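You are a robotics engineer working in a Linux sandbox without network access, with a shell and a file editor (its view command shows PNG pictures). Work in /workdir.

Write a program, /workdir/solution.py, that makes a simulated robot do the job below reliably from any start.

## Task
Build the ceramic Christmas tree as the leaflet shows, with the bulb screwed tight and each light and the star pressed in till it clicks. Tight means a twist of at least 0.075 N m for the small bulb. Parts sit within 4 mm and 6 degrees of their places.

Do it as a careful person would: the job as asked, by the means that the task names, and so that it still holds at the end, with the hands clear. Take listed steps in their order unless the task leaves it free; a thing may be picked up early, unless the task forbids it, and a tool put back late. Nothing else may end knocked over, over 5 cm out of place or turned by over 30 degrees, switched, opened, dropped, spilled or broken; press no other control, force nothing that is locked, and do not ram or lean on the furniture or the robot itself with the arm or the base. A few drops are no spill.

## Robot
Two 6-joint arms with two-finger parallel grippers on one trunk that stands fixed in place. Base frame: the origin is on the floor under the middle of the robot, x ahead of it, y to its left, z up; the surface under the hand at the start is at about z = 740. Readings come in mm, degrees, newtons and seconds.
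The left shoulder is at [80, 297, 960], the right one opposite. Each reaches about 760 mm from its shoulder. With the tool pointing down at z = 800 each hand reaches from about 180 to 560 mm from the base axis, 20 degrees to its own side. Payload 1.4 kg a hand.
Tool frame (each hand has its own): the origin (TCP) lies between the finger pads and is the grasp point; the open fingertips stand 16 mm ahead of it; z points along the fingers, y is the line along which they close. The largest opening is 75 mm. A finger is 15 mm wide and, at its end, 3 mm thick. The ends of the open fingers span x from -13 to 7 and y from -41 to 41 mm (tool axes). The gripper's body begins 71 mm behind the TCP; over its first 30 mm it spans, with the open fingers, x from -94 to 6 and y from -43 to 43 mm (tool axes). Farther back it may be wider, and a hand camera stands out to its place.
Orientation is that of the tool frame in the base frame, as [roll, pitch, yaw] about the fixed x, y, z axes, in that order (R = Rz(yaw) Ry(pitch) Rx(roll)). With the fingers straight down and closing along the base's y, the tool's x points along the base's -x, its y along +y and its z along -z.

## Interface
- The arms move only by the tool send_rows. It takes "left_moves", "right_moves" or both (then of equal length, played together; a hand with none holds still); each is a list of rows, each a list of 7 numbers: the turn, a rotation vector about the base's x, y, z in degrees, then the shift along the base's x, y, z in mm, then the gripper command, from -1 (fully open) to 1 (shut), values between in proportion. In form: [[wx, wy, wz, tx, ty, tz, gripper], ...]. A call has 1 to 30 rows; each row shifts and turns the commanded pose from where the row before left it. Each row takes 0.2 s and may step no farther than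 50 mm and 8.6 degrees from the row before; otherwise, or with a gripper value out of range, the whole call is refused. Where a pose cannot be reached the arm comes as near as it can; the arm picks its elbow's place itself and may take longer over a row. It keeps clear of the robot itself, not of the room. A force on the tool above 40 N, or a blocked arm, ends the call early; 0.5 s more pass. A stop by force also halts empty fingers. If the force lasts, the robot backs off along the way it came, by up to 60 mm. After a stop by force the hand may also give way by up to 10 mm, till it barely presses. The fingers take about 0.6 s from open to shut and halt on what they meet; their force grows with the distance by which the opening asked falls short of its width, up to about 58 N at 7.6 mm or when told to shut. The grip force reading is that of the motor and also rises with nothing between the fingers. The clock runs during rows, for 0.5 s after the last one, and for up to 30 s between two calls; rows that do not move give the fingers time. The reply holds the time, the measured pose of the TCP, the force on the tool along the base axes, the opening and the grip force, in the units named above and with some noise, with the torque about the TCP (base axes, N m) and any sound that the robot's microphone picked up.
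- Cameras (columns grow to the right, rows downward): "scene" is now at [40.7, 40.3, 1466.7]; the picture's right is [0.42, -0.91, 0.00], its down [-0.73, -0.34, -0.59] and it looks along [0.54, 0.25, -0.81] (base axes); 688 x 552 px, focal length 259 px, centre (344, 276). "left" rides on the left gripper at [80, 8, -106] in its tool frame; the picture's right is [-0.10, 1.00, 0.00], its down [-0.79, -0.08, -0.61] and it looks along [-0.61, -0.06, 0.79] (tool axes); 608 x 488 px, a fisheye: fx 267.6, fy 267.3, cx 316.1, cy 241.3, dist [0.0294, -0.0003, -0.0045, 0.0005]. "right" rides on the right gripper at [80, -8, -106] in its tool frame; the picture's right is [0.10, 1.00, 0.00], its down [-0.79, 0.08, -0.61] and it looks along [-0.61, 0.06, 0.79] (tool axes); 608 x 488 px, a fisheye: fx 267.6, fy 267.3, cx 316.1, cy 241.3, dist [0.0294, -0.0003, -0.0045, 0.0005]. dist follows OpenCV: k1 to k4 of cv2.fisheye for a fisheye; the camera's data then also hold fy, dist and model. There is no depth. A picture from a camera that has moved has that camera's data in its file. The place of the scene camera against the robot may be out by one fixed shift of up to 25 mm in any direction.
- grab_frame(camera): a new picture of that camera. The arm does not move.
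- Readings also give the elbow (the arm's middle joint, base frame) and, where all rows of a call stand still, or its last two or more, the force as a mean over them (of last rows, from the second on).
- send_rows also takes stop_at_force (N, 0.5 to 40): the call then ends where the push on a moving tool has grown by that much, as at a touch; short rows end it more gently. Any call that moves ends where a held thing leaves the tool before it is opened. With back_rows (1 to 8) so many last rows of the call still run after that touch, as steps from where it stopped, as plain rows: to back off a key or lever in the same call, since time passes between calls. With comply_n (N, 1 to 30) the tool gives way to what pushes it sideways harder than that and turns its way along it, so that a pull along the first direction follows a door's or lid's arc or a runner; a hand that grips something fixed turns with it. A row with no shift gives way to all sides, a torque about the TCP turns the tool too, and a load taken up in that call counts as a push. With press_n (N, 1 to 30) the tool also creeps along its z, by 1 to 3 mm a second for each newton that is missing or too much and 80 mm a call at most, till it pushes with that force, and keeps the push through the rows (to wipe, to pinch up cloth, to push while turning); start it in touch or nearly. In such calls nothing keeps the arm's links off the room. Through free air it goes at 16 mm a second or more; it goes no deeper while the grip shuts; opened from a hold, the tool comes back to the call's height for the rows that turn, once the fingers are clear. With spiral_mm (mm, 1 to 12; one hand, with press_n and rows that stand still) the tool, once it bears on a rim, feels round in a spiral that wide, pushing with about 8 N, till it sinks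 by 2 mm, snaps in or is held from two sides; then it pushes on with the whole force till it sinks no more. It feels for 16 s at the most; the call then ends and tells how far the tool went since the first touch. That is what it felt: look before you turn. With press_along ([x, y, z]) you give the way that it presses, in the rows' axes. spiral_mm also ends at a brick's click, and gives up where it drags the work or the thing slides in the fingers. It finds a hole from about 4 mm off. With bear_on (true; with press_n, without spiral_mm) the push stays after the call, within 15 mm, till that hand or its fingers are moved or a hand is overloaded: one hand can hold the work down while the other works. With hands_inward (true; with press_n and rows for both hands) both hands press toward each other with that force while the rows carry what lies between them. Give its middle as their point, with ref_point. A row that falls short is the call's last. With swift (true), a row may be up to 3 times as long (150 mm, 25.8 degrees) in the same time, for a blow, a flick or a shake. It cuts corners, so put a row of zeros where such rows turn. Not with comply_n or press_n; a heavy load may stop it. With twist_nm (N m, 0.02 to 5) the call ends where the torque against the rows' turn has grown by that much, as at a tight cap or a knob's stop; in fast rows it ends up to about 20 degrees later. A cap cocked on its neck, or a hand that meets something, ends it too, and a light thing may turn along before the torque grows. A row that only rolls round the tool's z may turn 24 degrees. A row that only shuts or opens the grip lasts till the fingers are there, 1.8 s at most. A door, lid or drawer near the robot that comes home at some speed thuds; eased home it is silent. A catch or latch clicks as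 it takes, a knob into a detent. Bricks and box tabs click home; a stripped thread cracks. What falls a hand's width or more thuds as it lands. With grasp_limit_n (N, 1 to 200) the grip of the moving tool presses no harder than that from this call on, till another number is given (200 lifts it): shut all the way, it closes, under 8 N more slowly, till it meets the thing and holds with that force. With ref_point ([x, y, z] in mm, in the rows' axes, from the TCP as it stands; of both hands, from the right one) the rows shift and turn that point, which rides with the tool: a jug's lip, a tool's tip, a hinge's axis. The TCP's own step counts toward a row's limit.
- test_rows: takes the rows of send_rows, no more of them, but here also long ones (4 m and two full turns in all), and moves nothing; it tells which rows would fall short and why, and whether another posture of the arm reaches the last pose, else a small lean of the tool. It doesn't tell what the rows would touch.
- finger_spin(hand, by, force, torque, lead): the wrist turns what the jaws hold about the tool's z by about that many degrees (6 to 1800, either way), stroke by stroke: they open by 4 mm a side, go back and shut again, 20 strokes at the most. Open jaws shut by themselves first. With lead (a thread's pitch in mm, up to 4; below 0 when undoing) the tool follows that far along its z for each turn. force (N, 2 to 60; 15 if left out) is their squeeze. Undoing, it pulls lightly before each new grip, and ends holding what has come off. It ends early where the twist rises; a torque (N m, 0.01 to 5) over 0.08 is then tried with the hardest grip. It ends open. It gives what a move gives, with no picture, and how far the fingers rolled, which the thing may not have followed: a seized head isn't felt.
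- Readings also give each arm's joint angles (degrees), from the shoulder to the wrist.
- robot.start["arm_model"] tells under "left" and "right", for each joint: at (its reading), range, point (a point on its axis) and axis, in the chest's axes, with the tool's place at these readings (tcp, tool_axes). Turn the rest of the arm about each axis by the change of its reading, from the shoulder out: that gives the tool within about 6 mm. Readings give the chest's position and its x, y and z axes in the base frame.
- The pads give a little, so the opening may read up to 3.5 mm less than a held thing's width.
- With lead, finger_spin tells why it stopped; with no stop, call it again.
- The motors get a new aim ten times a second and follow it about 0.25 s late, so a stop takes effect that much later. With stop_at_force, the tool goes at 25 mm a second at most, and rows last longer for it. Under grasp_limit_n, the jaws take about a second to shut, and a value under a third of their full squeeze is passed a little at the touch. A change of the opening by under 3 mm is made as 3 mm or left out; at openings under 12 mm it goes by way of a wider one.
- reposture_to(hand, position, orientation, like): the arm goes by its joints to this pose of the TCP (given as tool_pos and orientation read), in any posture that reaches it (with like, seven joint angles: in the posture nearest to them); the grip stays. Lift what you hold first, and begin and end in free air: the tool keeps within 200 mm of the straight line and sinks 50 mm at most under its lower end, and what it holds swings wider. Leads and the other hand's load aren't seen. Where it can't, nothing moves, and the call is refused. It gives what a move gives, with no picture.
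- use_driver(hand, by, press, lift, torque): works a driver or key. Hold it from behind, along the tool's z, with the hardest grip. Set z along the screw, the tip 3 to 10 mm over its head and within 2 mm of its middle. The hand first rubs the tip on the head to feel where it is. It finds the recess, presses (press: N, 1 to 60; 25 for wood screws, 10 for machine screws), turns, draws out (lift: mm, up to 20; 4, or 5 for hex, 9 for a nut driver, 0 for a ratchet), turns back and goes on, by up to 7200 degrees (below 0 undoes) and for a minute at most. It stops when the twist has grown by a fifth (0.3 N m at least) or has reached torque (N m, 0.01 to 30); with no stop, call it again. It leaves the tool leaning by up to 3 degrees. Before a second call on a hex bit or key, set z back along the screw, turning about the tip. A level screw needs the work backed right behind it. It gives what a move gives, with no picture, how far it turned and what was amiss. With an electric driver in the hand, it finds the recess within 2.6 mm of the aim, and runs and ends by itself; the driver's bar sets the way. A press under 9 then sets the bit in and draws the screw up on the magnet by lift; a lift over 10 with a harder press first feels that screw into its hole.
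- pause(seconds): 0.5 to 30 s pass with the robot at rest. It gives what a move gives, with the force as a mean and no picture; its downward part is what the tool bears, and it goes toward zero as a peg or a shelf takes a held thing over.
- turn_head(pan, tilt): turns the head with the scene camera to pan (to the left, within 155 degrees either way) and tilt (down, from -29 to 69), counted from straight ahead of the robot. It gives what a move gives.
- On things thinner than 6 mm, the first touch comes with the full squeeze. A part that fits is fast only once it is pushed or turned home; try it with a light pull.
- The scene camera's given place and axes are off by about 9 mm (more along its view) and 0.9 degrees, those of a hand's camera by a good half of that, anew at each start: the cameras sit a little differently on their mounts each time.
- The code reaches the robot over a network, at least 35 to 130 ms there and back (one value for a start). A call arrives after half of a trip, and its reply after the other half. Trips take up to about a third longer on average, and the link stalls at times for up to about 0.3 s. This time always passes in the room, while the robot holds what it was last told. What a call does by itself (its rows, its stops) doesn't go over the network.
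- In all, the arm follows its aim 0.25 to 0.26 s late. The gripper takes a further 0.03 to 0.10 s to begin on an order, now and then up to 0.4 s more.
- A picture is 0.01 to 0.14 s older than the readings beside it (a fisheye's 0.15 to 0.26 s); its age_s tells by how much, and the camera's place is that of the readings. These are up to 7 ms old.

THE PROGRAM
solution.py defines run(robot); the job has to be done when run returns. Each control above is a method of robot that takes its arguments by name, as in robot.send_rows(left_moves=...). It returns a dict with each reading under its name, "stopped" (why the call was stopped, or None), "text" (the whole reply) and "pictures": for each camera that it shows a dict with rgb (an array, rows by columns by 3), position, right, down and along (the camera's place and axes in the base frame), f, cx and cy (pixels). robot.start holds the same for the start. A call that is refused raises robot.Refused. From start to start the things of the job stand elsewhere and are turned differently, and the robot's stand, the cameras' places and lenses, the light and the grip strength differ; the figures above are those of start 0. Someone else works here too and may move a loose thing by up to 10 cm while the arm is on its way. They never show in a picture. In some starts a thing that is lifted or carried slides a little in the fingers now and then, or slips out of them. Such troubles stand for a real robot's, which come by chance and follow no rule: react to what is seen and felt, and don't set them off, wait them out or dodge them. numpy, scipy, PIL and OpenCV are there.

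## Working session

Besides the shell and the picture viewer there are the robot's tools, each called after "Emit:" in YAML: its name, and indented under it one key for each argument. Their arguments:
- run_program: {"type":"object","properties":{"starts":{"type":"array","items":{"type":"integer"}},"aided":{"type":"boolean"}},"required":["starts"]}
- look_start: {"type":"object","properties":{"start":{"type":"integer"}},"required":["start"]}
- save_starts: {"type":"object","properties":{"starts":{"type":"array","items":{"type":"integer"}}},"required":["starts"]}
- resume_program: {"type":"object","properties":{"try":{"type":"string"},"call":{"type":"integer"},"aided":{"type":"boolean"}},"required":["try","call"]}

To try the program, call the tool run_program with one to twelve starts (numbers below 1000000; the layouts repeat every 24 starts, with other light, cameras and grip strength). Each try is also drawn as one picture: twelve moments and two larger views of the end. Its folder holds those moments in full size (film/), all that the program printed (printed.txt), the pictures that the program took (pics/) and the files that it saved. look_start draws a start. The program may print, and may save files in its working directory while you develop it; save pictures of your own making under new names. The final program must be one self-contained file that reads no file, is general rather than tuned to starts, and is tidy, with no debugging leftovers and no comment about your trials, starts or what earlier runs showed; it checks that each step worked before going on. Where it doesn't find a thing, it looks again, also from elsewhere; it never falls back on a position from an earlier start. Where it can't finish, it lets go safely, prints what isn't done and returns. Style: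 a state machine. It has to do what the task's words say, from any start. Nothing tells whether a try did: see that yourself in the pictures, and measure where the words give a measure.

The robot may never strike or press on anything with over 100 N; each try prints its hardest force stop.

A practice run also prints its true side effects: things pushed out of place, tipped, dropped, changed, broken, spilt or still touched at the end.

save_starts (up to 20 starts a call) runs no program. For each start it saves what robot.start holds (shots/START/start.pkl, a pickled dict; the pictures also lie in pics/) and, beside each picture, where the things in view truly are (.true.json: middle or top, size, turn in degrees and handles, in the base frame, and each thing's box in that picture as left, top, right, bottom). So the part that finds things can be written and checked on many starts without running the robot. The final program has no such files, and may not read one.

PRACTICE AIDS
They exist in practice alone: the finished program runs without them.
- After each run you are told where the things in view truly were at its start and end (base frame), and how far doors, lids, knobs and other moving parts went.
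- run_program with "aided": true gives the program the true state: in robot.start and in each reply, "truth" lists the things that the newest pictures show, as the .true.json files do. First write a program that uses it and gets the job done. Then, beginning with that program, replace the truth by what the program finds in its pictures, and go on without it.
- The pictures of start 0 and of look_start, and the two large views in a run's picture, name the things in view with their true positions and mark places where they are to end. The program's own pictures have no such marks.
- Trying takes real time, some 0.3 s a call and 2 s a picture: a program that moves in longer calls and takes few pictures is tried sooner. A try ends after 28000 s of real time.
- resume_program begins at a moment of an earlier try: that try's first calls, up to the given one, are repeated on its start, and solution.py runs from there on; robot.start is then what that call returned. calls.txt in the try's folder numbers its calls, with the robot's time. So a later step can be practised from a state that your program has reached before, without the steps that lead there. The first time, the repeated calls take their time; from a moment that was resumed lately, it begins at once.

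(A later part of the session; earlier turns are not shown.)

```bash
cd /workdir/dev/src; cat 50_find.py 55_plan.py
```

```text
# ---------------------------------------------------------------- finding things

LEAST_TINT = {"red": 0.19, "yellow": 0.2, "blue": 0.24, "gold": 0.25, "green": 0.1}


def coloured(rgb, colour):
    """Which pixels are of a colour."""
    red, green, blue = np.moveaxis(rgb, -1, 0)
    top = rgb.max(-1) + 15
    if colour == "cream":
        return (top > 110) & (red - blue < 0.2 * top) & ((red - blue > 0.045 * top) | (blue > 240))
    if colour == "gold":
        return (tint(rgb, "gold") > 0.15 * top) & (tint(rgb, "yellow") > 0.07 * top) & (red > green)
    return (tint(rgb, colour) > LEAST_TINT[colour] * top) & ((red > green) | (colour != "yellow"))


def patches(view, colour):
    """The pixels of each patch of a colour."""
    mask = coloured(cv2.GaussianBlur(view.rgb, (0, 0), 0.8), colour).astype(np.uint8)
    mask = cv2.morphologyEx(mask, cv2.MORPH_CLOSE, np.ones((3, 3), np.uint8))
    count, labels, stats, _ = cv2.connectedComponentsWithStats(mask)
    return [np.argwhere(labels == k)[:, ::-1].astype(float) for k in range(1, count)
            if 12 < stats[k, cv2.CC_STAT_AREA] < 6000]


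def on_table(place):
    return 170 < place[0] < 830 and -440 < place[1] < 950


def refine(view, piece, reach, swing):
    """The piece moved along what it rests on, by up to reach, and turned by up to swing, onto its edges."""
    points, normals = outline(view, piece.shape, piece.foot, piece.axes)
    moves = [[reach, 0, 0], [0, reach, 0]] + [np.cross(np.radians(swing) * UP, points - piece.middle)] * (swing > 0)
    shares, score, part = fit_edges(view, piece.colour, points, normals, np.broadcast_arrays(points, *moves)[1:])
    spin = turn(UP * swing * shares[-1])
    middle = piece.middle + np.r_[reach * shares[:2], 0]
    fitted = copy.copy(piece)
    fitted.foot, fitted.axes = middle + spin @ (piece.foot - piece.middle), spin @ piece.axes
    fitted.view, fitted.score, fitted.part = view, score, part
    fitted.quality = part ** 4 / np.linalg.norm(middle - view.at)
    return fitted


def best_fit(view, guesses, reach, swing):
    """The best of the guesses, each laid onto the edges, or None if none has edges nearly all round."""
    fits = [refine(view, guess, reach, swing * (guess.lying or guess.kind == "star")) for guess in guesses]
    best = max(fits, key=lambda fit: fit.score)
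    return refine(view, best, 1.5, 5 * (best.lying or best.kind == "star")) if best.part > 0.6 else None


def covered(view, piece):
    """How many pixels the piece would cover."""
    return cv2.contourArea(cv2.convexHull(view.project(piece.foot + piece.shape[-1] @ piece.axes.T).astype(np.float32)))


def lights_in(view, scene, colours=COLOURS):
    """The loose lights in a picture: lying on the table or the board, or standing in the board."""
    others = [tier.foot + tier.axes @ tier.mouths()[k] + 10 * UP for tier in scene.tiers for k in tier.filled]
    others += [piece.middle for piece in scene.loose("star") + scene.fitted]
    others = view.project(np.array(others).reshape(-1, 3))
    holes, found = on_board(scene.board, BOARD_HOLES), []
    for colour in colours:
        for pixels in patches(view, colour):
            level = level_at(scene.board, view.on_level(pixels.mean(0), BOARD_TOP + 6))
            points = view.on_level(pixels, level + 6)
            middle = points.mean(0)
            if not on_table(middle) or np.linalg.norm(middle - view.at) > 520 or np.any(cdist(others, pixels) < 1.5):
                continue
            yaw = bearing(np.linalg.eigh(np.cov(points[:, :2].T))[1][:, 1])
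            guesses = [Piece.laid(colour, middle - 2 * heading(way), way, level) for way in (yaw, yaw + 180)]
            waist = view.on_level(pixels.mean(0), BOARD_TOP + 11)
            guesses += [Piece.stood(colour, hole) for hole in holes if apart(hole, waist) < 9]
            if 0.45 < len(pixels) / covered(view, guesses[0]) < 2.4:
                found.append(best_fit(view, guesses, 4, 20))
    return [light for light in found if light is not None and light.part > 0.7]


def bulbs_in(view, scene):
    """What may be the bulb in a picture: a brass cap with cream glass beside it."""
    found = []
    for pixels in patches(view, "gold"):
        level = level_at(scene.board, view.on_level(pixels.mean(0), BOARD_TOP + 12))
        points = view.on_level(pixels, level + 12)
        cap = points.mean(0)
        if not on_table(cap) or np.linalg.norm(cap - view.at) > 520 or not 3 < np.ptp(points, axis=0).max() < 24:
            continue
        yaws = np.arange(0, 360, 10)
        lanes = [[cap + s * heading(yaw) + side * heading(yaw + 90) for s in range(14, 38, 4)
                  for side in (-19, -4, 0, 4, 19)] for yaw in yaws]
        cream = coloured(view.sample(np.array(lanes)).reshape(len(yaws), -1, 5, 3).mean(1), "cream")
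        score = cream[:, 1:4].sum(1) - cream[:, [0, 4]].sum(1)
        if score.max() >= 2:
            yaw = bearing(sum(heading(yaw) for yaw in yaws[score == score.max()]))
            found.append(best_fit(view, [Piece.laid("bulb", cap + 20 * heading(yaw), yaw, level)], 6, 20))
    return [bulb for bulb in found if bulb is not None and bulb.part > 0.75]


def stars_in(view, scene):
    """The star in a picture, where it stands in the board."""
    hole = on_board(scene.board, STAR_HOLE)
    if np.linalg.norm(hole - view.at) > 450:
        return []
    star = best_fit(view, [Piece.stood("star", hole, yaw) for yaw in range(0, 180, 30)], 4, 20)
    return [star] if star else []


def gather(sightings):
    """Sightings of the same piece as one group, the best of each first."""
    groups = []
    for piece in sorted(sightings, key=lambda piece: -piece.quality):
        for group in groups:
            if apart(piece.middle, group[0].middle) < (24 if piece.kind == group[0].kind else 10):
                group += [piece] * (piece.kind == group[0].kind)
                break
        else:
            groups.append([piece])
    return groups


def solid(views, colour, level):
    """Map of how deep each place on a level lies inside things of a colour, by all pictures, and those places."""
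    votes, step = 0, 4
    for view in views:
        rgb, points = view.plan(np.array([500.0, 300.0, level]), 660, step)
        mask = cv2.morphologyEx(coloured(cv2.blur(rgb, (2, 2)), colour).astype(np.uint8), cv2.MORPH_CLOSE,
                                cv2.getStructuringElement(cv2.MORPH_ELLIPSE, (7, 7))) > 0
        near = np.linalg.norm(points - view.at, axis=2) < 650
        votes = votes + near * np.where(mask, 1.0, -1.5 * (rgb.min(2) > 95))
    x, y = points[..., 0], points[..., 1]
    inside = (votes > 0) & (x > 230) & (x < 900) & (y > -350) & (y < 900)
    return step * cv2.distanceTransform(inside.astype(np.uint8), cv2.DIST_L2, 5), points


def discs(views, colour, level, leaflet=None):
    """Middles and radii of the round things of a colour that cross a level, largest first."""
    depth, points = solid(views, colour, level)
    if leaflet is not None:
        depth[np.all(np.abs(points - leaflet[0])[..., :2] < leaflet[2] + [10, 0], axis=2)] = 0
    found = []
    while depth.max() > 20:
        radius = depth.max()
        peak = points[np.unravel_index(depth.argmax(), depth.shape)]
        distance = np.linalg.norm(points - peak, axis=2)
        found.append((points[(distance < 15) & (depth > radius - 4)].mean(0), radius))
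        depth[distance < 1.3 * radius + 25] = 0
    return found


def find_leaflet(views):
    """The box that the leaflet stands in, or None."""
    depth, points = solid(views, "cream", TABLE)
    _, labels, stats, middles = cv2.connectedComponentsWithStats((depth > 12).astype(np.uint8))
    for label in 1 + np.argsort(-stats[1:, cv2.CC_STAT_AREA]):
        sheet = points[labels == label]
        front = sheet[sheet[:, 0] < sheet[:, 0].min() + 30]
        if 220 < np.ptp(front[:, 1]) < 450 and front[0, 0] > 480:
            low, high = front[:, 1].min() - 20, front[:, 1].max() + 20
            top = np.array([sheet[:, 0].min() + 134, (low + high) / 2, 1030])
            return top, 0.0, np.array([150, (high - low) / 2])
    return None


def open_sockets(view, middle, reach):
    """Middles of the empty white sockets whose mouths lie about level with middle."""
    step = 0.6
    rgb, points = view.plan(middle, reach, step)
    white = rgb.min(2)
    ring = np.array([cv2.filter2D(white, -1, disc(6.2, step, 4.2, k)) for k in range(6)])
    hole = cv2.filter2D(white, -1, disc(2.6, step))
    rough = (ring.min(0) - hole) / (ring.max(0) + 20)
    fine = (cv2.filter2D(white, -1, disc(6.0, step, 3.4)) - hole) / (ring.max(0) + 20)
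    likely = (rough > 0.1) & (ring.min(0) > 90) & (ring.min(0) > 0.7 * ring.max(0))
    likely = cv2.dilate(likely.astype(np.uint8), np.ones((3, 3), np.uint8))
    return peaks(np.where(likely > 0, fine, 0).astype(np.float32), points, 0.12, 9)


def fit_tier(view, tier, reach):
    """Place a tier by its sockets and the lights in them, within reach of where it was. Returns how many were seen."""
    level = tier.foot[2] + tier.mouth
    marks = list(open_sockets(view, tier.foot + tier.mouth * UP, tier.ring + reach + 10))
    if tier.filled:
        for pixels in patches(view, tier.colour):
            guess = Piece.stood(tier.colour, view.on_level(pixels.mean(0), level + 12) - 11 * UP)
            if abs(apart(guess.foot, tier.foot) - tier.ring) < reach + 5 and len(pixels) > 0.6 * covered(view, guess):
                light = refine(view, guess, 4, 0)
                marks += [np.r_[light.foot[:2], level]] * int(light.part > 0.7)
    marks, period, best = np.array(marks).reshape(-1, 3), 360 / tier.count, None
    for a, b in itertools.permutations(marks, 2):
        if 0.9 * tier.ring < apart(a, b) < 1.6 * tier.ring:
            middle = (a + b) / 2 + cross(UP, b - a) / 2 / np.tan(np.radians(period / 2))
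            yaw = tier.yaw + wrap(bearing(a - middle) - tier.yaw, period)
            radius = apart(a, middle)
            distance = cdist(marks, [middle + radius * heading(yaw + period * k) for k in range(tier.count)])
            near = distance.min(1) < 5
            merit = near.sum() - apart(middle, tier.foot) / 100 - abs(radius - tier.ring) / 10
            if abs(radius / tier.ring - 1) < 0.1 and apart(middle, tier.foot) < reach and (not best or merit > best[0]):
                best = merit, middle, yaw, view.project(marks[near]), distance.argmin(1)[near]
    if best is None:
        return 0
    _, middle, yaw, pixels, numbers = best

    def residual(x):
        mouths = tier.mouths()[numbers] @ turn([0, 0, x[3]]).T + x[:3]
        return np.r_[(view.project(mouths) - pixels).ravel() / 0.5, (x[2] - tier.level) / 2.5]

    x, _ = least_squares(residual, [*middle[:2], tier.foot[2], yaw], np.full(4, 0.05))
    tier.foot, tier.axes = x[:3], turn([0, 0, x[3]])
    return len(numbers)


def fit_base(view, base, reach):
    """Place the base by the inner rim of its collar. Returns whether that was seen."""
    top = base.foot + base.height * UP
    points, normals = outline(view, WELL, top)
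    shares, _, part = fit_edges(view, "dark", points, normals, [[reach, 0, 0], [0, reach, 0]])
    if part > 0.6:
        base.foot = base.foot + np.r_[reach * shares, 0]
    return part > 0.6


def pieces_in(view, scene, kind):
    if kind in COLOURS:
        return lights_in(view, scene, [kind])
    return bulbs_in(view, scene) if kind == "bulb" else stars_in(view, scene)


def find_again(view, scene, thing):
    """Place a thing anew by a close picture, also where it has been moved meanwhile. Returns whether it was seen."""
    if thing is scene.base:
        return fit_base(view, thing, 10) and fit_base(view, thing, 2)
    if isinstance(thing, Tier):
        return (fit_tier(view, thing, 20) or fit_tier(view, thing, 115)) and fit_tier(view, thing, 6) > 0
    others = [piece for piece in scene.loose(thing.kind) if piece is not thing]
    seen = [piece for piece in pieces_in(view, scene, thing.kind) if apart(piece.middle, thing.middle) < 130
            and all(apart(piece.middle, other.middle) > 20 for other in others)]
    if all(apart(piece.middle, thing.middle) > 12 for piece in seen):
        seen += [piece for piece in [best_fit(view, [thing], 8, 15)] if piece and piece.part > 0.8]
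    if seen:
        nearest = min(seen, key=lambda piece: apart(piece.middle, thing.middle))
        thing.foot, thing.axes, thing.shape = nearest.foot, nearest.axes, nearest.shape
    return bool(seen)


def find_board(views, board):
    """The board as the picture with most of its holes shows it, near where it was."""
    middle = on_board(board, BOARD_MIDDLE)
    near = sorted(views, key=lambda view: np.linalg.norm(view.at - middle))[:4]
    matches = [match for match in [match_board(dark_holes(view, middle, 240)) for view in near] if match]
    return max(matches, key=lambda match: len(match[0]))[2] if matches else board


def take_stock(scene, views):
    """Fill the scene with what a set of pictures shows."""
    def nearest_views(thing):
        return sorted(views, key=lambda view: np.linalg.norm(view.at - thing.foot))[:4]

    scene.board, scene.leaflet, base = find_board(views, scene.board), scene.leaflet or find_leaflet(views), scene.base
    stacked = [tier for tier in scene.tiers if tier.stacked]
    if stacked:
        if any(find_again(view, scene, stacked[-1]) for view in nearest_views(stacked[-1])):
            for thing in [base, *stacked, *scene.fitted]:
                thing.foot[:2] = stacked[-1].foot[:2]
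    else:
        for middle, radius in discs(views, "cream", 758, scene.leaflet):
            base.foot = np.r_[middle[:2], TABLE]
            if 50 < radius < 85 and any(fit_base(view, base, 14) for view in nearest_views(base)):
                break
        else:
            base.foot = None
    green = discs(views, "green", 762, scene.leaflet)
    for tier in scene.tiers[len(stacked):]:
        for middle, radius in sorted(green, key=lambda disc: abs(disc[1] - 0.78 * tier.ring)):
            tier.foot = np.r_[middle[:2], TABLE]
            if (not stacked or apart(middle, base.foot) > 110) and abs(radius - 0.78 * tier.ring) < 14:
                if any(fit_tier(view, tier, 30) > 1 for view in nearest_views(tier)):
                    break
        else:
            tier.foot = None
    scene.pieces = []
    for kind in {"star", "bulb"} - {piece.kind for piece in scene.fitted}:
        groups = gather([piece for view in views for piece in pieces_in(view, scene, kind)])
        scene.pieces += [max(groups, key=len)[0]] if groups else []
    rounds = [thing for thing in [base, *scene.tiers] if thing.foot is not None]
    for group in gather([light for view in views for light in lights_in(view, scene)]):
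        light = next((light for light in group if not light.lying and light.part > 0.9), group[0])
        free = all(apart(light.middle, tier.foot) > 0.8 * tier.ring for tier in rounds) and all(
            min(apart(light.foot, star.foot), apart(light.middle, star.foot)) > 20 for star in scene.loose("star"))
        if free and (len(group) > 1 or light.part > 0.85):
            scene.pieces.append(light)
    if scene.extent is None:
        corners = on_board(scene.board, BOARD_MIDDLE + [(*(BOARD_HALF * [i, j]), 0) for i in (-1, 1) for j in (-1, 1)])
        seen = np.vstack([corners, *[thing.foot for thing in rounds + scene.pieces]])
        scene.extent = cv2.convexHull(seen[:, :2].astype(np.float32))


# ---------------------------------------------------------------- planning

Grasp = collections.namedtuple("Grasp", "arm yaw pitch gap slide", defaults=[0.0])
# Pitches of the right hand as it sets a piece in upright. The higher tiers leave less room beside the left hand.
SETTING_PITCHES = {"bulb": (55,), "red": (55, 65, 50), "yellow": (55, 65, 50), "blue": (65,), "star": (55,)}
HOLDING_PITCH = 25
RISE = 45.0


def fits(arm, pose, gap, obstacles, rise=RISE, spare=3.0):
    """Whether an arm can come straight down on a pose, with room to spare."""
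    position, rotation = pose
    if np.linalg.norm(position - rotation @ [44, 0, 240] - arm.foot) > 600:
        return False
    hand = arm.hand(position + 4 * UP, rotation, gap)
    hand[2 * len(FINGER):, 3] += 2 * spare
    if obstacles.room(hand) < spare:
        return False
    low = arm.solve(position, rotation, spare=4)
    high = None if low is None else arm.solve(position + rise * UP, rotation, low, spare=4)
    return high is not None and min(obstacles.room(arm.body(high, gap)), obstacles.room(arm.body(low)[-6:])) > 8


def holding(thing, grasp):
    """A grasp with its heading counted from that of the piece as it would lie: the fingers pull it square."""
    if isinstance(thing, Tier):
        return grasp
    if not thing.lying:
        return grasp._replace(yaw=0, pitch=grasp.pitch - 90)
    return grasp._replace(yaw=90 * round((grasp.yaw - thing.yaw) / 90))


def laying(laid, hold):
    """Pose of the tool that lays a piece down."""
    position, rotation = laid.grasp(laid.yaw + hold.yaw, max(hold.pitch, -35), hold.slide)
    return position + (1.0 + 0.3 * max(-35 - hold.pitch, 0)) * UP, rotation


class Planner:
    """Chooses grasps and places."""

    def __init__(self, scene, left, right):
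        self.scene, self.left, self.right = scene, left, right

    def workable(self, thing, grasps, obstacles, spare=3.0):
        """Those grasps that have room and have not failed on a thing that lay just so."""
        failed = [grasp for place, grasp in self.scene.failures if apart(place, thing.middle) < 10]
        for grasp in grasps:
            if not any(grasp.arm is old.arm and grasp.pitch == old.pitch and abs(wrap(grasp.yaw - old.yaw)) < 10
                       for old in failed):
                if fits(grasp.arm, thing.grasp(grasp.yaw, grasp.pitch, grasp.slide), grasp.gap, obstacles, spare=spare):
                    yield grasp

    def for_setting(self, piece, obstacles):
        """A grasp with which the right hand can set the piece in, or None."""
        pitches, gap = SETTING_PITCHES[piece.kind], 2 * piece.radius + 17
        if piece.lying:
            ways = [(piece.yaw, pitch - 90) for pitch in pitches if pitch >= 55]
        elif piece.kind == "star":
            ways = [(piece.yaw + way + skew, pitches[0]) for skew in either_way(15, 30) for way in (0, 180)]
            gap = 40
        else:
            ways = [(bearing(piece.foot - self.right.foot) + side, pitch)
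                    for pitch in pitches for side in either_way(25, 50, 75)]
        return next(self.workable(piece, [Grasp(self.right, *way, gap) for way in ways], obstacles), None)

    def for_moving(self, piece, obstacles, easy=False):
        """Grasps with which the piece can be lifted and laid down, the better first."""
        arms = sorted((self.left, self.right), key=lambda arm: apart(arm.foot, piece.foot))
        width, pitches = 2 * piece.radius, (10, 25, -10, 35, 45, -25, -35)

        def lengthwise(gap, skews=(0,), slides=(0,), pitches=pitches):
            return [Grasp(arm, piece.yaw + way + skew, pitch, gap + 0.2 * abs(skew), slide) for skew in skews
                    for slide in slides for pitch in pitches for arm in arms for way in (0, 180)]

        if not piece.lying:
            sideways = [Grasp(arm, bearing(piece.foot - arm.foot) + side, pitch, 28)
                        for arm in arms for pitch in (50, 45) for side in either_way(25, 50, 75)]
            yield from self.workable(piece, sideways, obstacles)
            return
        yield from self.workable(piece, lengthwise(width + 17) + lengthwise(width + 10, either_way(15)), obstacles)
        if not easy:
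            endwise = lengthwise(piece.length - 2, (90,), pitches=(*pitches, 50))
            askew = lengthwise(width + 10, either_way(15, 30), either_way(7), (*pitches, 50))
            by_peg = lengthwise(13, either_way(15), (-14,)) * (piece.kind in COLOURS)
            for spare in (3.0, 1.0):
                yield from self.workable(piece, endwise + askew + by_peg, obstacles, spare)

    def resting_places(self, piece, obstacles):
        """The piece laid in free places, so that the right hand can take it from there for setting."""
        for place in self.scene.places():
            if obstacles.room(np.array([[*place[:2], place[2] + 48, 0]])) > 44:
                for yaw in bearing(place - self.right.foot) + np.array([-90, 90, -70, 70, -105, 105]):
                    laid = Piece.laid(piece.kind, place, yaw, place[2])
                    room = between(placed(laid.bulk(), laid.foot, laid.axes), obstacles.balls)
                    if room > 24 and self.for_setting(laid, obstacles):
                        yield laid

    def detour(self, piece, later=()):
        """A grasp, and a place from which the piece can be set in even once the later things stand. Or None."""
        obstacles = self.scene.obstacles(piece)
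        places = self.resting_places(piece, obstacles.plus(things=later))
        for grasp in itertools.islice(self.for_moving(piece, obstacles), 8):
            places, fresh = itertools.tee(places)
            for laid in fresh:
                if fits(grasp.arm, laying(laid, holding(piece, grasp)), grasp.gap, obstacles):
                    return grasp, laid
        return None

    def place_for(self, arm):
        """A free place on which an arm can lay the piece that it holds, or None."""
        obstacles = self.scene.obstacles(arm.held)
        return next((laid for laid in self.resting_places(arm.held, obstacles)
                     if fits(arm, laying(laid, arm.hold), arm.hold.gap, obstacles)), None)

    def for_carrying(self, tier, foot, yaw):
        """A grasp on a tier or the base, and a heading near yaw at which it can be set on a place. Or None."""
        arm, goal = self.left, copy.copy(tier)
        goal.foot, obstacles = foot, self.scene.obstacles(tier)
        grasps = [Grasp(arm, bearing(tier.foot - arm.foot) + side, pitch, 75)
                  for pitch in (20, 30, 10, 40, 50, 55, 60, 65, 70, 75) for side in either_way(20, 45)]
        for grasp in self.workable(tier, grasps, obstacles):
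            for side in either_way(20, 40, 60):
                if fits(arm, goal.grasp(yaw + side, grasp.pitch), 60, obstacles, 75):
                    return grasp, yaw + side
        return None

    def station(self, place, obstacles):
        """Bearing from a tree at this place on which the right hand can set in all lights and the star, or None."""
        for station in bearing(self.right.foot - place) + np.array(either_way(10, 20, 30)):
            poses = [(self.left, np.r_[place[:2], 820], attitude(bearing(place - self.left.foot)))]
            for tier in self.scene.tiers:
                ghost = tier.at(place)
                mouth = ghost.foot + tier.mouth * UP + tier.ring * heading(station)
                poses += [(self.left, *ghost.grasp(station + 90 + turn_by, HOLDING_PITCH))
                          for turn_by in (0, 360 / tier.count)]
                poses += [(self.right, *Piece.stood(tier.colour, mouth).grasp(station + 180, pitch))
                          for pitch in SETTING_PITCHES[tier.colour][:2]]
            star = Piece.stood("star", ghost.foot + ghost.height * UP)
            poses.append((self.right, *star.grasp(station + 180, SETTING_PITCHES["star"][0])))
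            if all(fits(arm, pose, 60, obstacles, 32) for arm, *pose in poses):
                return station
        return None

    def site(self):
        """The nearest place for the base at which both arms can do all their work, and its station. Or None."""
        scene, base = self.scene, self.scene.base
        fixed = scene.obstacles(base, *[piece for piece in scene.pieces if piece.kind != "star"], *scene.fitted)

        def cost(place):
            return apart(place, base.foot) + 40 * len(self.in_the_way(place))

        grid = [base.foot + [x, y, 0] for x in range(-192, 100, 12) for y in range(-192, 157, 12)]
        for place in sorted(grid, key=cost):
            moved = apart(place, base.foot) > 1
            rim = np.array([[*place[:2], 790, 0]]) + [[*(85 * heading(a)), 0] for a in range(0, 360, 15)]
            near, far = apart(place, self.left.foot), apart(place, self.right.foot)
            if 320 + 10 * moved < near < 470 - 15 * moved and far < 660 - 15 * moved:
                if not moved or (fixed.room(rim - [0, 0, 28, 0]) > 15 and fixed.room(rim) > 25):
                    station = self.station(place, fixed)
                    if station is not None:
                        return place, station
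        return None

    def in_the_way(self, place):
        """The pieces that the base would come near on its way to a place."""
        start = self.scene.base.foot
        way = np.linspace(start, place, 8)[:, :2]
        return [piece for piece in self.scene.pieces if apart(place, start) > 1
                and cdist(way, placed(piece.bulk(), piece.foot, piece.axes)[:, :2]).min() < 90]
```

```bash
cd /workdir/dev/src; cat 58_hands.py
```

```text
# ---------------------------------------------------------------- handling

# What the two cameras aim at: the colour and shape for the setting hand's camera, then for the watching one.
SOCKET_MARKS = (("white", SOCKET), ("dark", SOCKET_HOLE))
WELL_MARKS = (("dark", WELL),) * 2
STEM_MARKS = (("green", lathe([(-14, 9.2), (0, 9.2)])),) * 2


class Hands:
    """Taking, putting, turning and pressing things, each with its check."""

    def __init__(self, rig, scene):
        self.rig, self.scene, self.left, self.right = rig, scene, rig.left, rig.right

    def take(self, thing, grasp):
        """Look at a thing from just above it, come down and shut the fingers on it."""
        rig, arm, yaw = self.rig, grasp.arm, grasp.yaw
        pose = thing.grasp(yaw, grasp.pitch, grasp.slide)
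        rig.make_way(arm, rig.track(arm, [pose], arm.home))
        if arm.gap < max(grasp.gap, 50) - 3:
            rig.jaws(arm, max(grasp.gap, 50))
        rig.hover(arm, pose, RISE)
        was = copy.copy(thing)
        if not find_again(rig.look(arm), self.scene, thing):
            raise Trouble(f"the {thing.name} is not where it was")
        if isinstance(thing, Piece):
            turned = wrap(thing.yaw - was.yaw, 360 if thing.lying else 180)
            if abs(turned) > 15 or thing.lying != was.lying:
                raise Moved(f"the {thing.name} lies otherwise")
            yaw += turned
        if apart(thing.middle, was.middle) > 12:
            raise Moved(f"the {thing.name} lies elsewhere")
        if arm.gap > grasp.gap + 3:
            rig.jaws(arm, grasp.gap)
        rig.descend(arm, *thing.grasp(yaw, grasp.pitch, grasp.slide), 30, 10, free=isinstance(thing, Tier))
        hold = holding(thing, grasp._replace(yaw=yaw))
        endwise = isinstance(thing, Piece) and hold.yaw % 180 == 90
        rig.jaws(arm, 0, 15 if endwise else 30 if thing.kind == "bulb" else 200)
        if not (2.0 < arm.gap < grasp.gap - 4 if endwise or grasp.slide else -5 < arm.gap - 2 * thing.radius < 3):
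            self.scene.failures.append((thing.middle, grasp))
            raise Trouble(f"the {thing.name} is not well in the fingers")
        arm.take_up(thing, hold)

    @staticmethod
    def check_grip(arm):
        if arm.gap < 2.0:
            raise Trouble(f"the {arm.held.name} has left the fingers")

    def lift(self, arm, by=RISE):
        arm.weight = arm.held.weight
        self.rig.shift(arm, by * UP)
        self.check_grip(arm)

    def release(self, arm, gap, back=0.0):
        """Take any push off, open the fingers and draw them away."""
        self.rig.ease(arm)
        self.rig.jaws(arm, gap)
        arm.let_go()
        self.rig.shift(arm, 30 * UP - back * arm.pose()[1][:, 2], 15)

    def lay(self, arm, laid):
        """Lay the held piece down."""
        piece, pose = arm.held, laying(laid, arm.hold)
        self.rig.hover(arm, pose, RISE)
        self.check_grip(arm)
        self.rig.descend(arm, *pose, 30, 10, free=False)
        piece.foot, piece.axes, piece.shape = laid.foot, laid.axes, laid.shape
        self.release(arm, max(arm.hold.gap, 24))

    def put_down(self, arm):
        """Lower what is held till it touches, and let go."""
        rows = {arm.name + "_moves": [[0, 0, 0, 0, 0, -12, arm.grip]] * 30}
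        self.rig.call("send_rows", stop_at_force=4, **rows)
        arm.aim, arm.push = arm.q.copy(), None
        self.release(arm, 75)

    def move(self, piece, grasp, laid):
        self.take(piece, grasp)
        self.lift(grasp.arm)
        self.lay(grasp.arm, laid)

    def stand(self, foot, yaw, rise):
        """Set the held tier or base on a place. Returns how much higher than expected it has come to rest."""
        rig, arm, tier = self.rig, self.left, self.left.held
        pose = arm.holding_upright(foot, yaw)
        rig.hover(arm, pose, rise)
        self.check_grip(arm)
        rig.descend(arm, pose[0] + 18 * UP, pose[1], rise - 18, 10)
        rig.descend(arm, *arm.holding_upright(foot, yaw), 18, 5, free=False)
        arm.weight = 0.0
        rig.press(arm, 1)
        rig.press(arm, 3)
        tier.foot, tier.axes = np.array(foot), turn([0, 0, bearing(arm.pose()[1] @ arm.held_axes[:, 0])])
        rig.ease(arm)
        return arm.where(arm.held_at)[2] - foot[2]

    def swing(self, tier, socket, station):
        """Take a stacked tier by its collar and turn it till a socket points to the station."""
        rig, arm, gap = self.rig, self.left, min(75, 2 * tier.radius + 35)

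        def due():
            return wrap(station - tier.yaw - 360 * socket / tier.count)

        for _ in range(5):
            yaw = station + 90 - np.clip(due(), -95, 40)
            self.take(tier, Grasp(arm, yaw, HOLDING_PITCH, gap))
            by = np.clip(due(), -105, 50)
            poses = [tier.grasp(yaw + by * k, HOLDING_PITCH, 2) for k in np.linspace(0, 1, 3 + int(abs(by) / 10))]
            angles = rig.track(arm, poses, arm.q)
            rig.make_way(arm, angles[::2])
            if abs(by) > 1:
                arm.weight = tier.weight
                rig.follow(arm, angles, 20, 2, 1.5)
                arm.weight = 0.0
                tier.axes = turn([0, 0, bearing(arm.pose()[1] @ arm.held_axes[:, 0])])
            if abs(due()) < 5:
                return
            self.release(arm, gap)
        raise Trouble(f"the {tier.name} does not turn")

    def offset(self, mouth, marks):
        """From the end of the piece in the right hand to the mouth below it, as both cameras see it, and that mouth."""
        arm, piece = self.right, self.right.held
        near, far = self.rig.look(arm), self.rig.look(self.left)
        end, axes = near.tool_at + near.tool_axes @ arm.held_at, near.tool_axes @ arm.held_axes
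        mouths = [sight(view, colour, shape, mouth, 10) for view, (colour, shape) in zip((near, far), marks)]
        ends = [sight(near, piece.end_colour, piece.end, end, 10, axes)]
        ends.append(sight(far, piece.end_colour, piece.end, ends[0][0] + mouths[1][0] - mouths[0][0], 8, axes))
        if min(part for _, part in ends + mouths) < 0.45:
            raise Trouble(f"the {piece.name} and its place are not seen well enough")
        arm.held_at = near.tool_axes.T @ (ends[0][0] - near.tool_at)
        end, seen = (crossing(near, a[0], far, b[0]) for a, b in (ends, mouths))
        return seen - end, mouths[0][0]

    def depth(self, mouth, marks):
        """How far below a mouth the end of the piece in the right hand lies."""
        view = self.rig.look(self.right)
        end = view.tool_at + view.tool_axes @ self.right.held_at
        seen, part = sight(view, *marks[0], np.r_[end[:2], mouth[2]], 10)
        return seen[2] - end[2] if part > 0.45 and apart(seen, end) < 2.5 else 0.0

    def insert(self, mouth, yaw, marks):
        """Bring the piece in the right hand over a mouth and sink it in. Returns the way to that mouth.

        It comes down a little short of the mouth and slides on under a light push, till it drops in.
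        """
        rig, arm, piece, short = self.rig, self.right, self.right.held, -heading(yaw)
        rig.hover(arm, arm.holding_upright(mouth, yaw), 18, insist=False)
        self.check_grip(arm)
        for attempt in range(8):
            miss, mouth = self.offset(mouth, marks)
            ahead, aside, below = miss @ turn([0, 0, yaw])
            pose = arm.holding_upright(arm.where(arm.held_at) + miss + 4 * UP + short, yaw)
            if attempt and -0.2 < ahead < 2.2 and abs(aside) < 0.6 + 0.05 * attempt and -8 < below < -1:
                rig.clicked = False
                rig.drive(arm, arm.held_at, [(miss + short + 0.5 * UP, 0.1), (miss + short - 0.5 * UP, 3),
                                             (miss + 0.3 * short - 6 * UP, 3)])
                if rig.clicked or self.depth(mouth, marks) > 2.4:
                    return miss
                rig.ease(arm)
            rig.descend(arm, *pose, 12)
        raise Trouble(f"the {piece.name} does not find its way in")

    def click(self, way):
        """Press the piece in the right hand home, ever harder till it is heard to click."""
        for stages in ([(7, 11), (10, 16)], [(12, 19)], [(13, 22)], [(15, 22)]):
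            self.rig.drive(self.right, self.right.held_at, [(way - depth * UP, force) for depth, force in stages])
            if self.rig.clicked:
                return
        raise Trouble(f"the {self.right.held.name} does not click")

    def watch(self, mouth, station):
        """Bring the left camera to where it sees a mouth from the side, clear of the right hand over that mouth."""
        rig, arm, right = self.rig, self.left, self.right
        poses = [right.holding_upright(mouth + rise * UP, station + 180) for rise in (30, 0)]
        taken = np.vstack([right.body(q) for q in rig.track(right, poses, right.home)])
        obstacles = self.scene.obstacles(right.held).plus(taken)
        rig.jaws(arm, 75)
        for distance, side, pitch in itertools.product((225, 250, 275), either_way(15, 30), (50, 40, 30, 20)):
            rotation = attitude(station + 90 + side, pitch)
            camera = mouth - distance * heading(station + 90 + side) + 0.36 * distance * UP
            q = arm.solve(camera - rotation @ arm.mount()[0], rotation, spare=3)
            if q is not None and obstacles.room(arm.body(q)) > 18:
                return rig.go(arm, q)
        raise Trouble("the left camera finds no place to watch from")
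```

```bash
cd /workdir/dev/src; cat 60_builder.py; cd ..; cat tail.py resume.py d.sh build.sh sub.py ex/skip.py ex/stop1.py
```

```text
# ---------------------------------------------------------------- the job

class Builder:
    """The job as a state machine: each state does one step, checks it and names the next state."""

    def __init__(self, robot):
        self.scene = Scene()
        self.rig = Rig(robot, self.scene)
        self.left, self.right = self.rig.arms
        self.hands, self.planner = Hands(self.rig, self.scene), Planner(self.scene, self.left, self.right)
        self.site, self.station, self.surveys, self.trims, self.troubles = None, None, 0, 0, []
        self.ready = self.tight = False

    def step(self, state):
        """Run one state. Trouble leads to recovery, and too much of it to giving up."""
        try:
            following = getattr(self, state)()
        except Trouble as trouble:
            print(f"{state}: {trouble}")
            self.troubles.append(state)
            if state == "give_up":
                return None
            if len(self.troubles) > 10:
                return "give_up"
            return "choose" if isinstance(trouble, Moved) else "recover"
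        if state in ("set_bulb", "stack", "light", "star"):
            self.troubles = []
        return following

    @property
    def tier(self):
        """The topmost tier of the tree so far, or the base."""
        return [self.scene.base, *[tier for tier in self.scene.tiers if tier.stacked]][-1]

    def fitted(self, kind):
        return any(piece.kind == kind for piece in self.scene.fitted)

    def calibrate(self):
        """Let each camera see the board's holes from many sides, to learn how arm and camera truly stand."""
        rig, views, middle = self.rig, [], {}
        for arm in rig.arms:
            arm.calibration = np.zeros(17)
            rig.jaws(arm, 75)
            rig.park(arm)
        for arm in rig.arms:
            for guess in ([450, 0], [450, -120], [450, 120], [330, 0], [560, 0]):
                view = rig.view(arm, [*guess, BOARD_TOP], (340, 300), pitches=(20, 35, 45))
                middle[arm] = rough_board(view) if view else None
                if middle[arm] is not None:
                    break
            else:
                raise Trouble("the board is not to be seen")
            for q in viewpoints(arm, middle[arm], 9):
                rig.go(arm, q)
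                views.append(rig.look(arm))
            rig.park(arm)
        calibration = Calibration(rig.arms, views, middle)
        overview = self.overview()
        self.scene.board = calibration.board
        views += overview
        calibration.use_lights(views, gather([light for view in views for light in lights_in(view, self.scene)]))
        self.scene.board = calibration.board
        take_stock(self.scene, overview)
        return "choose"

    def overview(self):
        """Pictures of the whole table, each time from other places."""
        rig, views = self.rig, []
        shift = np.array([(0, 0), (-40, 70), (40, -70), (-70, -40)][self.surveys % 4])
        self.surveys += 1
        for arm, row in ((self.right, (-250, 0)), (self.left, (230, 480, 700))):
            views += [rig.view(arm, [*(shift + (350, y)), TABLE], (330, 290, 400), pitches=(10, 20, 30)) for y in row]
            views += [rig.view(arm, [*(shift + (620, y)), TABLE], (330, 360), pitches=(25, 35, 45)) for y in row[::-1]]
            rig.park(arm)
        return [view for view in views if view]

    def survey(self):
        take_stock(self.scene, self.overview())
        return "choose"

    def choose(self):
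        """The next step of the leaflet."""
        tier = self.tier
        if tier.foot is None:
            raise Trouble("the base is not to be seen")
        if tier is self.scene.base:
            if not self.ready or apart(self.site, tier.foot) > 12:
                return "plan"
            if not self.tight:
                return "tighten" if self.fitted("bulb") else "set_bulb"
        if len(tier.filled) < tier.count:
            return "light"
        if tier is not self.scene.tiers[-1]:
            return "stack"
        return "inspect" if self.fitted("star") else "star"

    def plan(self):
        """Settle where the tree is to stand, and from which side the pieces go in."""
        choice = self.planner.site()
        if choice is None:
            raise Trouble("there is no place for the tree that both arms reach")
        self.site, self.station, self.ready = *choice, False
        return "clear"

    def clear(self):
        """Lay aside the pieces that are in the base's way, or that the tree would make hard to get at."""
        scene, planner = self.scene, self.planner
        tree = [tier.at(self.site, 3) for tier in scene.tiers]
        for piece in scene.loose("bulb", *COLOURS):
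            obstacles = scene.obstacles(piece).plus(things=tree[:("bulb", *COLOURS).index(piece.kind)])
            if piece in planner.in_the_way(self.site) or not (
                    planner.for_setting(piece, obstacles) or any(planner.for_moving(piece, obstacles, easy=True))):
                detour = planner.detour(piece, tree)
                if detour:
                    self.hands.move(piece, *detour)
        self.ready = apart(self.site, scene.base.foot) < 8
        return "choose" if self.ready else "shift"

    def shift(self):
        """Bring the base to where both arms can work on it."""
        hands, base = self.hands, self.scene.base
        carry = self.planner.for_carrying(base, self.site, bearing(self.site - self.left.foot))
        if carry is None or self.planner.in_the_way(self.site):
            raise Trouble("the base cannot be brought nearer")
        hands.take(base, carry[0])
        hands.lift(self.left, 25)
        hands.stand(self.site, carry[1], 25)
        hands.release(self.left, 75)
        for piece in self.scene.fitted:
            piece.foot[:2] = base.foot[:2]
        return "clear"

    def fetch(self, kind):
        """Get a piece of a kind into the right hand, so that it can be set in; by way of a better place if need be."""
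        planner, pieces = self.planner, self.scene.loose(kind)
        if not pieces:
            raise Trouble(f"no loose {NAMES[kind]} is to be seen")
        for _ in range(2):
            for piece in pieces:
                grasp = planner.for_setting(piece, self.scene.obstacles(piece))
                if grasp:
                    self.hands.take(piece, grasp)
                    self.hands.lift(self.right)
                    return piece
            for piece in pieces:
                detour = planner.detour(piece)
                if detour:
                    self.hands.move(piece, *detour)
                    break
        raise Trouble(f"no {NAMES[kind]} lies so that it can be taken")

    def fix(self, piece, mouth):
        """Note that a piece now stands in the tree."""
        piece.foot, piece.axes = mouth - PEG_LENGTH * UP, turn([0, 0, self.station])
        self.scene.pieces.remove(piece)
        self.scene.fitted.append(piece)

    def set_bulb(self):
        """Stand the bulb in its socket."""
        hands, base = self.hands, self.scene.base
        bulb = self.fetch("bulb")
        hands.watch(base.foot + base.height * UP, self.station)
        if not find_again(self.rig.look(self.left), self.scene, base):
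            raise Trouble("the base is not where it was")
        mouth = base.foot + base.height * UP
        hands.insert(mouth, self.station + 180, WELL_MARKS)
        self.fix(bulb, mouth + 8 * UP)
        hands.release(self.right, 40, 40)
        return "tighten"

    def tighten(self):
        """Screw the bulb in from above, till the twist stops the wrist three times in a row."""
        rig, arm, base = self.rig, self.left, self.scene.base
        rotation = attitude(bearing(base.foot - arm.foot))
        rig.make_way(arm, rig.track(arm, [(base.foot + 80 * UP, rotation)], arm.home))
        rig.jaws(arm, 50)
        rig.hover(arm, (base.foot + 80 * UP, rotation), 40)
        if not find_again(rig.look(arm), self.scene, base):
            raise Trouble("the base is not where it was")
        rig.descend(arm, base.foot + 80 * UP, rotation, 35)
        if not 16 < rig.jaws(arm, 0, 15) < 25:
            self.scene.fitted.clear()
            raise Trouble("the bulb does not stand in its socket")
        stops = 0
        for _ in range(8):
            reply = rig.call("finger_spin", hand=arm.name, by=720, force=15, torque=0.1 + 0.01 * stops, lead=2)
            stops = stops + 1 if "twist" in (reply["stopped"] or "") else 0
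            if stops == 3:
                break
        arm.aim = arm.q.copy()
        rig.jaws(arm, 50)
        rig.shift(arm, 45 * UP)
        rig.reset(arm)
        if stops < 3:
            raise Trouble("the bulb does not come tight")
        self.tight = True
        return "choose"

    def untrue(self, tier):
        """Turn a finished tier so that a socket points to the station, if none does. Returns whether that was due."""
        if tier is self.scene.base or self.trims > 1:
            return False
        socket = min(range(tier.count), key=lambda k: abs(wrap(tier.yaw + 360 * k / tier.count - self.station)))
        if abs(wrap(tier.yaw + 360 * socket / tier.count - self.station)) < 2.5:
            return False
        self.trims += 1
        self.hands.swing(tier, socket, self.station)
        self.hands.release(self.left, 75)
        return True

    def stack(self):
        """Set the next tier on the tree."""
        rig, hands, arm, below = self.rig, self.hands, self.left, self.tier
        tier = next(tier for tier in self.scene.tiers if not tier.stacked)
        if tier.foot is None:
            raise Trouble(f"the {tier.name} is not to be seen")
        carry = self.planner.for_carrying(tier, np.r_[below.foot[:2], tier.seat], self.station + 110)
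        if carry is None:
            raise Trouble(f"the {tier.name} cannot be reached")
        grasp, yaw = carry
        rig.jaws(arm, 75)
        rig.hover(arm, tier.at(below.foot).grasp(yaw, grasp.pitch), 15)
        if not find_again(rig.look(arm), self.scene, below):
            raise Trouble(f"the {below.name} is not where it was")
        if self.untrue(below):
            return "choose"
        hands.take(tier, grasp)
        hands.lift(arm)
        high = hands.stand(below.foot + (tier.seat - below.level) * UP, yaw, 75)
        if high > 6:
            raise Trouble(f"the {tier.name} does not go down on its seat")
        tier.stacked, self.trims = True, 0
        hands.release(arm, 75)
        return "choose"

    def light(self):
        """The left hand turns the next socket to the station and holds the tier down, the right presses a light in."""
        rig, hands, tier = self.rig, self.hands, self.tier
        light = self.fetch(tier.colour)
        beside = tier.foot + (tier.ring + 60) * heading(self.station)
        rig.hover(self.right, self.right.holding_upright(beside, self.station + 180), 55)
        socket = min(set(range(tier.count)) - set(tier.filled),
                     key=lambda k: (tier.yaw + 360 * k / tier.count - self.station + 25) % 360)
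        hands.swing(tier, socket, self.station)
        for force in (9, 20):
            rig.press(self.left, force)
        mouth = tier.foot + tier.axes @ tier.mouths()[socket]
        hands.click(hands.insert(mouth, self.station + 180, SOCKET_MARKS))
        tier.filled.append(socket)
        self.scene.pieces.remove(light)
        hands.release(self.right, 26, 25)
        hands.release(self.left, min(75, 2 * tier.radius + 35))
        return "choose"

    def star(self):
        """Press the star into the top, its plane along the line of the sockets."""
        hands, tier = self.hands, self.tier
        star = self.fetch("star")
        mouth = tier.foot + tier.height * UP
        hands.watch(mouth, self.station)
        hands.click(hands.insert(mouth, self.station + 180, STEM_MARKS))
        self.fix(star, mouth)
        hands.release(self.right, 30, 30)
        return "choose"

    def inspect(self):
        """See that the star stands on the top, and leave the tree alone."""
        rig, star = self.rig, next(piece for piece in self.scene.fitted if piece.kind == "star")
        self.hands.watch(star.foot, self.station - 60)
        if sight(rig.look(self.left), star.colour, star.shape, star.foot, 10, star.axes)[1] < 0.5:
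            self.scene.fitted.remove(star)
            raise Trouble("the star does not stand on the tree")
        for arm in rig.arms:
            rig.park(arm)
        print("The tree is built.")

    def empty(self, arm):
        """Put down what a hand holds, or let go of it where it stands, and draw the hand up."""
        hands, thing = self.hands, arm.held
        self.rig.ease(arm)
        if thing is None or arm.gap < 2 or (isinstance(thing, Tier) and thing.stacked):
            hands.release(arm, 75 if arm.gap > 15 else 30)
        elif isinstance(thing, Tier):
            hands.lift(arm)
            hands.stand(arm.taken_from, arm.hold.yaw, RISE)
            hands.release(arm, 75)
        else:
            hands.lift(arm, 20)
            laid = self.planner.place_for(arm)
            if laid is None:
                raise Trouble(f"there is no place to lay the {thing.name}")
            hands.lay(arm, laid)

    def recover(self):
        """Empty the hands, draw both arms back and look at everything anew."""
        for arm in (self.right, self.left):
            self.empty(arm)
        for arm in (self.right, self.left):
            self.rig.reset(arm)
        return "survey" if self.scene.extent is not None else "calibrate"

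    def give_up(self):
        """Tell what is not done, and let go."""
        scene = self.scene
        undone = ["the bulb"] * (not self.tight)
        for tier in scene.tiers:
            undone += [f"the {tier.name}"] * (not tier.stacked)
            undone += [f"{tier.count - len(tier.filled)} of the {tier.colour} lights"] * (len(tier.filled) < tier.count)
        print("Not done:", ", ".join(undone + ["the star"] * (not self.fitted("star"))) or "the last check")
        for arm in (self.right, self.left):
            try:
                self.empty(arm)
            except Trouble:
                self.hands.put_down(arm)
        for arm in self.rig.arms:
            self.rig.park(arm)


def run(robot):
    builder, state = Builder(robot), "calibrate"
    while state:
        state = builder.step(state)


import pickle, time, traceback, base64
np.set_printoptions(precision=1,suppress=True,linewidth=170)
class Counter:
    def __init__(s,robot,n): s.r=robot; s.n=n; s.Refused=robot.Refused; s.start=robot.start; s.last=robot.start
    def __getattr__(s,k):
        f=getattr(s.r,k)
        def g(**a):
            s.n+=1; t0=time.time(); r=f(**a); s.last=r; T=BOX.setdefault('T',{}).setdefault(k,[0,0]); T[0]+=1; T[1]+=round(time.time()-t0,1)
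            if r.get('truth'): TRUTH[:]=r['truth'] if isinstance(r['truth'],list) else r['truth'].get('things',[])
            t=[l for l in r['text'].split('\n') if not l.startswith(('left_','right_','chest','head','time_s','left joints','right joints','stopped in','stops so far','taken'))]
            if t: say('   TEXT',' | '.join(t)[:260])
            return r
        return g
TRUTH=[]; VIEWS=[]; LINES=[]; BOX={}
def say(*a,loud=False):
    line='%4d '%BOX['c'].n+' '.join(str(np.round(x,1)) if isinstance(x,(float,np.floating)) else str(x) for x in a); LINES.append(line)
    if loud: builtins.print(line)
_look=Rig.look
def look(s,arm):
    v=_look(s,arm); VIEWS.append(dict(n=BOX['c'].n+1,arm=arm.name,bent=v.bent,cal=arm.calibration.copy(),gains=arm.gains,truth=list(TRUTH),state=BOX.get('state'))); return v
Rig.look=look
def freeze(b):
    r=b.rig.robot; b.rig.robot=None; s=pickle.dumps(b); b.rig.robot=r; return s
def run(robot):
    state='calibrate'; BOX['c']=c=Counter(robot,RESUME[0] if 'RESUME' in globals() else 0); t0=time.time(); STATES={}
    if 'RESUME' in globals():
        import io
        class U(pickle.Unpickler):
            def find_class(s,m,n): return globals()[n] if n in('Builder','Rig','Arm','Scene','Tier','Piece','Push','Grasp','View','Obstacles','Hands','Planner') else super().find_class(m,n)
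        b=U(io.BytesIO(base64.b64decode(RESUME[2]))).load(); b.rig.robot=c; state=RESUME[1]
    else: b=Builder(c)
    BOX['b']=b
    try:
        while state:
            BOX['state']=state
            try: STATES[c.n]=(state,freeze(b))
            except Exception as e: say('freeze',e)
            say('==',state,'t',c.last.get('time_s'),'real',round(time.time()-t0))
            if 'STOP' in globals() and STOP(b,state): break
            state=b.step(state) if hasattr(b,'step') else getattr(b,state)()
    except Exception: say(traceback.format_exc()[-900:].replace('^','').replace('~',''),loud=True)
    finally:
        STATES['end']=STATES[c.n]=(state,freeze(b)) if c.n not in STATES else STATES[c.n]; STATES['end']=(state,freeze(b)); say('end',state,'real',round(time.time()-t0),{k:(v[0],round(v[1])) for k,v in BOX.get('T',{}).items()},loud=True)
        pickle.dump(dict(views=VIEWS,states=STATES),open('log.pkl','wb')); open('log.txt','w').write('\n'.join(LINES)+'\n')
View.__getstate__=lambda s:{k:v for k,v in s.__dict__.items() if k!='rgb'}
def trace(cls,name,fmt):
    f=getattr(cls,name)
    def g(*a,**k):
        try: r=f(*a,**k)
        except Trouble: say('  '+name,'FAILED',BOX.pop('s','')); raise
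        say('  '+name,fmt(r,*a,**k)); return r
    setattr(cls,name,g)
def near_truth(word,at,n=1):
    c=sorted([t for t in TRUTH if word in t['name']],key=lambda t:np.linalg.norm(np.array(t['centre'])-at))[:n]
    return [(t['centre'],t['yaw'],t['tilt'],t['foot_top_z']) for t in c]
trace(Rig,'jaws',lambda r,s,a,g,*x:'%s %g -> %.1f (%.0f N) F %s'%(a.name[0],g,r,BOX['c'].last[a.name+'_finger_force'],a.force))
trace(Hands,'lift',lambda r,s,a,*x:'%s gap %.1f F %s'%(a.name[0],a.gap,a.force))
trace(Rig,'descend',lambda r,s,a,p,R,*x,**k:'%s at %s err %s F %s'%(a.name[0],p,a.pose()[0]-p,a.force))
trace(Rig,'drive',lambda r,s,a,p,st,*x:'%s %s %g at %s F %s %s'%(a.name[0],st[-1][0],st[-1][1],a.where(p),a.force,near_truth(a.held.name.split()[0],a.where(p)) if a.held else ''))
trace(Rig,'reset',lambda r,s,a:'%s %s'%(a.name[0],a.aim-a.q))
trace(Hands,'stand',lambda r,s,f,*x:'%s high %.1f'%(f,r))
_sight=sight
def sight(v,c,sh,o,*a):
    r=_sight(v,c,sh,o,*a); BOX.setdefault('s',[]).append('%s %s %.2f'%(c[0],r[0]-o,r[1])); return r
def _off(r,s,m,k):
    t=' | '.join(BOX.pop('s')); return 'miss %s mouth %s  %s'%(r[0]@turn([0,0,BOX['b'].station+180]),r[1],t)
trace(Hands,'offset',_off)
trace(Hands,'depth',lambda r,*a:'%.1f %s'%(r,BOX.pop('s')))
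_fa=find_again
def find_again(v,sc,t):
    a,y=t.middle,t.yaw; r=_fa(v,sc,t); say('  again',t.name,r,t.middle,'d',t.middle-a,'yaw',t.yaw,round(t.yaw-y,1),near_truth(t.name.split()[0],t.middle)); return r
_take=Hands.take
def take(s,t,g): say(' take',t.name,t.middle,g.arm.name,round(g.yaw),g.pitch,g.gap); return _take(s,t,g)
Hands.take=take
import builtins
def print(*a): builtins.print(*a); LINES.append('!!!! '+' '.join(map(str,a)))
for _c in (Builder,Rig,Arm,Scene,Tier,Piece,View,Obstacles,Hands,Planner,Grasp,Push):
    import sys,types
    _m=sys.modules.setdefault('sol',types.ModuleType('sol')); setattr(_m,_c.__name__,_c); _c.__module__='sol'
# resume.py run call [stop-expression] : dev build that resumes at the last state boundary at or before call
import sys,glob,pickle,base64,subprocess
d=sorted(glob.glob(f'/workdir/runs/{sys.argv[1]}*'),key=len)[0]; S=pickle.load(open(d+'/log.pkl','rb'))['states']
n=max(k for k in S if k!='end' and k<=int(sys.argv[2]))
open('/tmp/res.py','w').write(f'RESUME=({n},{S[n][0]!r},{base64.b64encode(S[n][1])!r})\n'+(f'def STOP(b,state): return {sys.argv[3]}\n' if len(sys.argv)>3 else ''))
subprocess.run(['/workdir/dev/d.sh','/tmp/res.py']); print(d,n,S[n][0])
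#!/bin/bash
# d.sh [extra.py ...] : development build
cd /workdir; dev/build.sh dev/tail.py "$@"
#!/bin/bash
# build.sh [experiment.py]
cd /workdir; cat dev/src/*.py "$@" > solution.py; python3 -m py_compile solution.py
def sub(f,a,b,n=1):
    f='/workdir/dev/'+f; s=open(f).read(); assert s.count(a)>=1,(f,a); assert n==0 or s.count(a)==1,('many',f,a); open(f,'w').write(s.replace(a,b))
def cut(f,a,b,new):
    f='/workdir/dev/'+f; s=open(f).read(); i=s.index(a); j=s.index(b,i) if b else len(s); open(f,'w').write(s[:i]+new+s[j:])

_choose=Builder.choose
def choose(s):
    r=_choose(s)
    if r=='light' and len(s.tier.filled)>=2: return 'stack' if s.tier is not s.scene.tiers[-1] else 'inspect' if s.fitted('star') else 'star'
    return r
Builder.choose=choose

def STOP(b,state): return state=='stack' or len(b.troubles)>3
```

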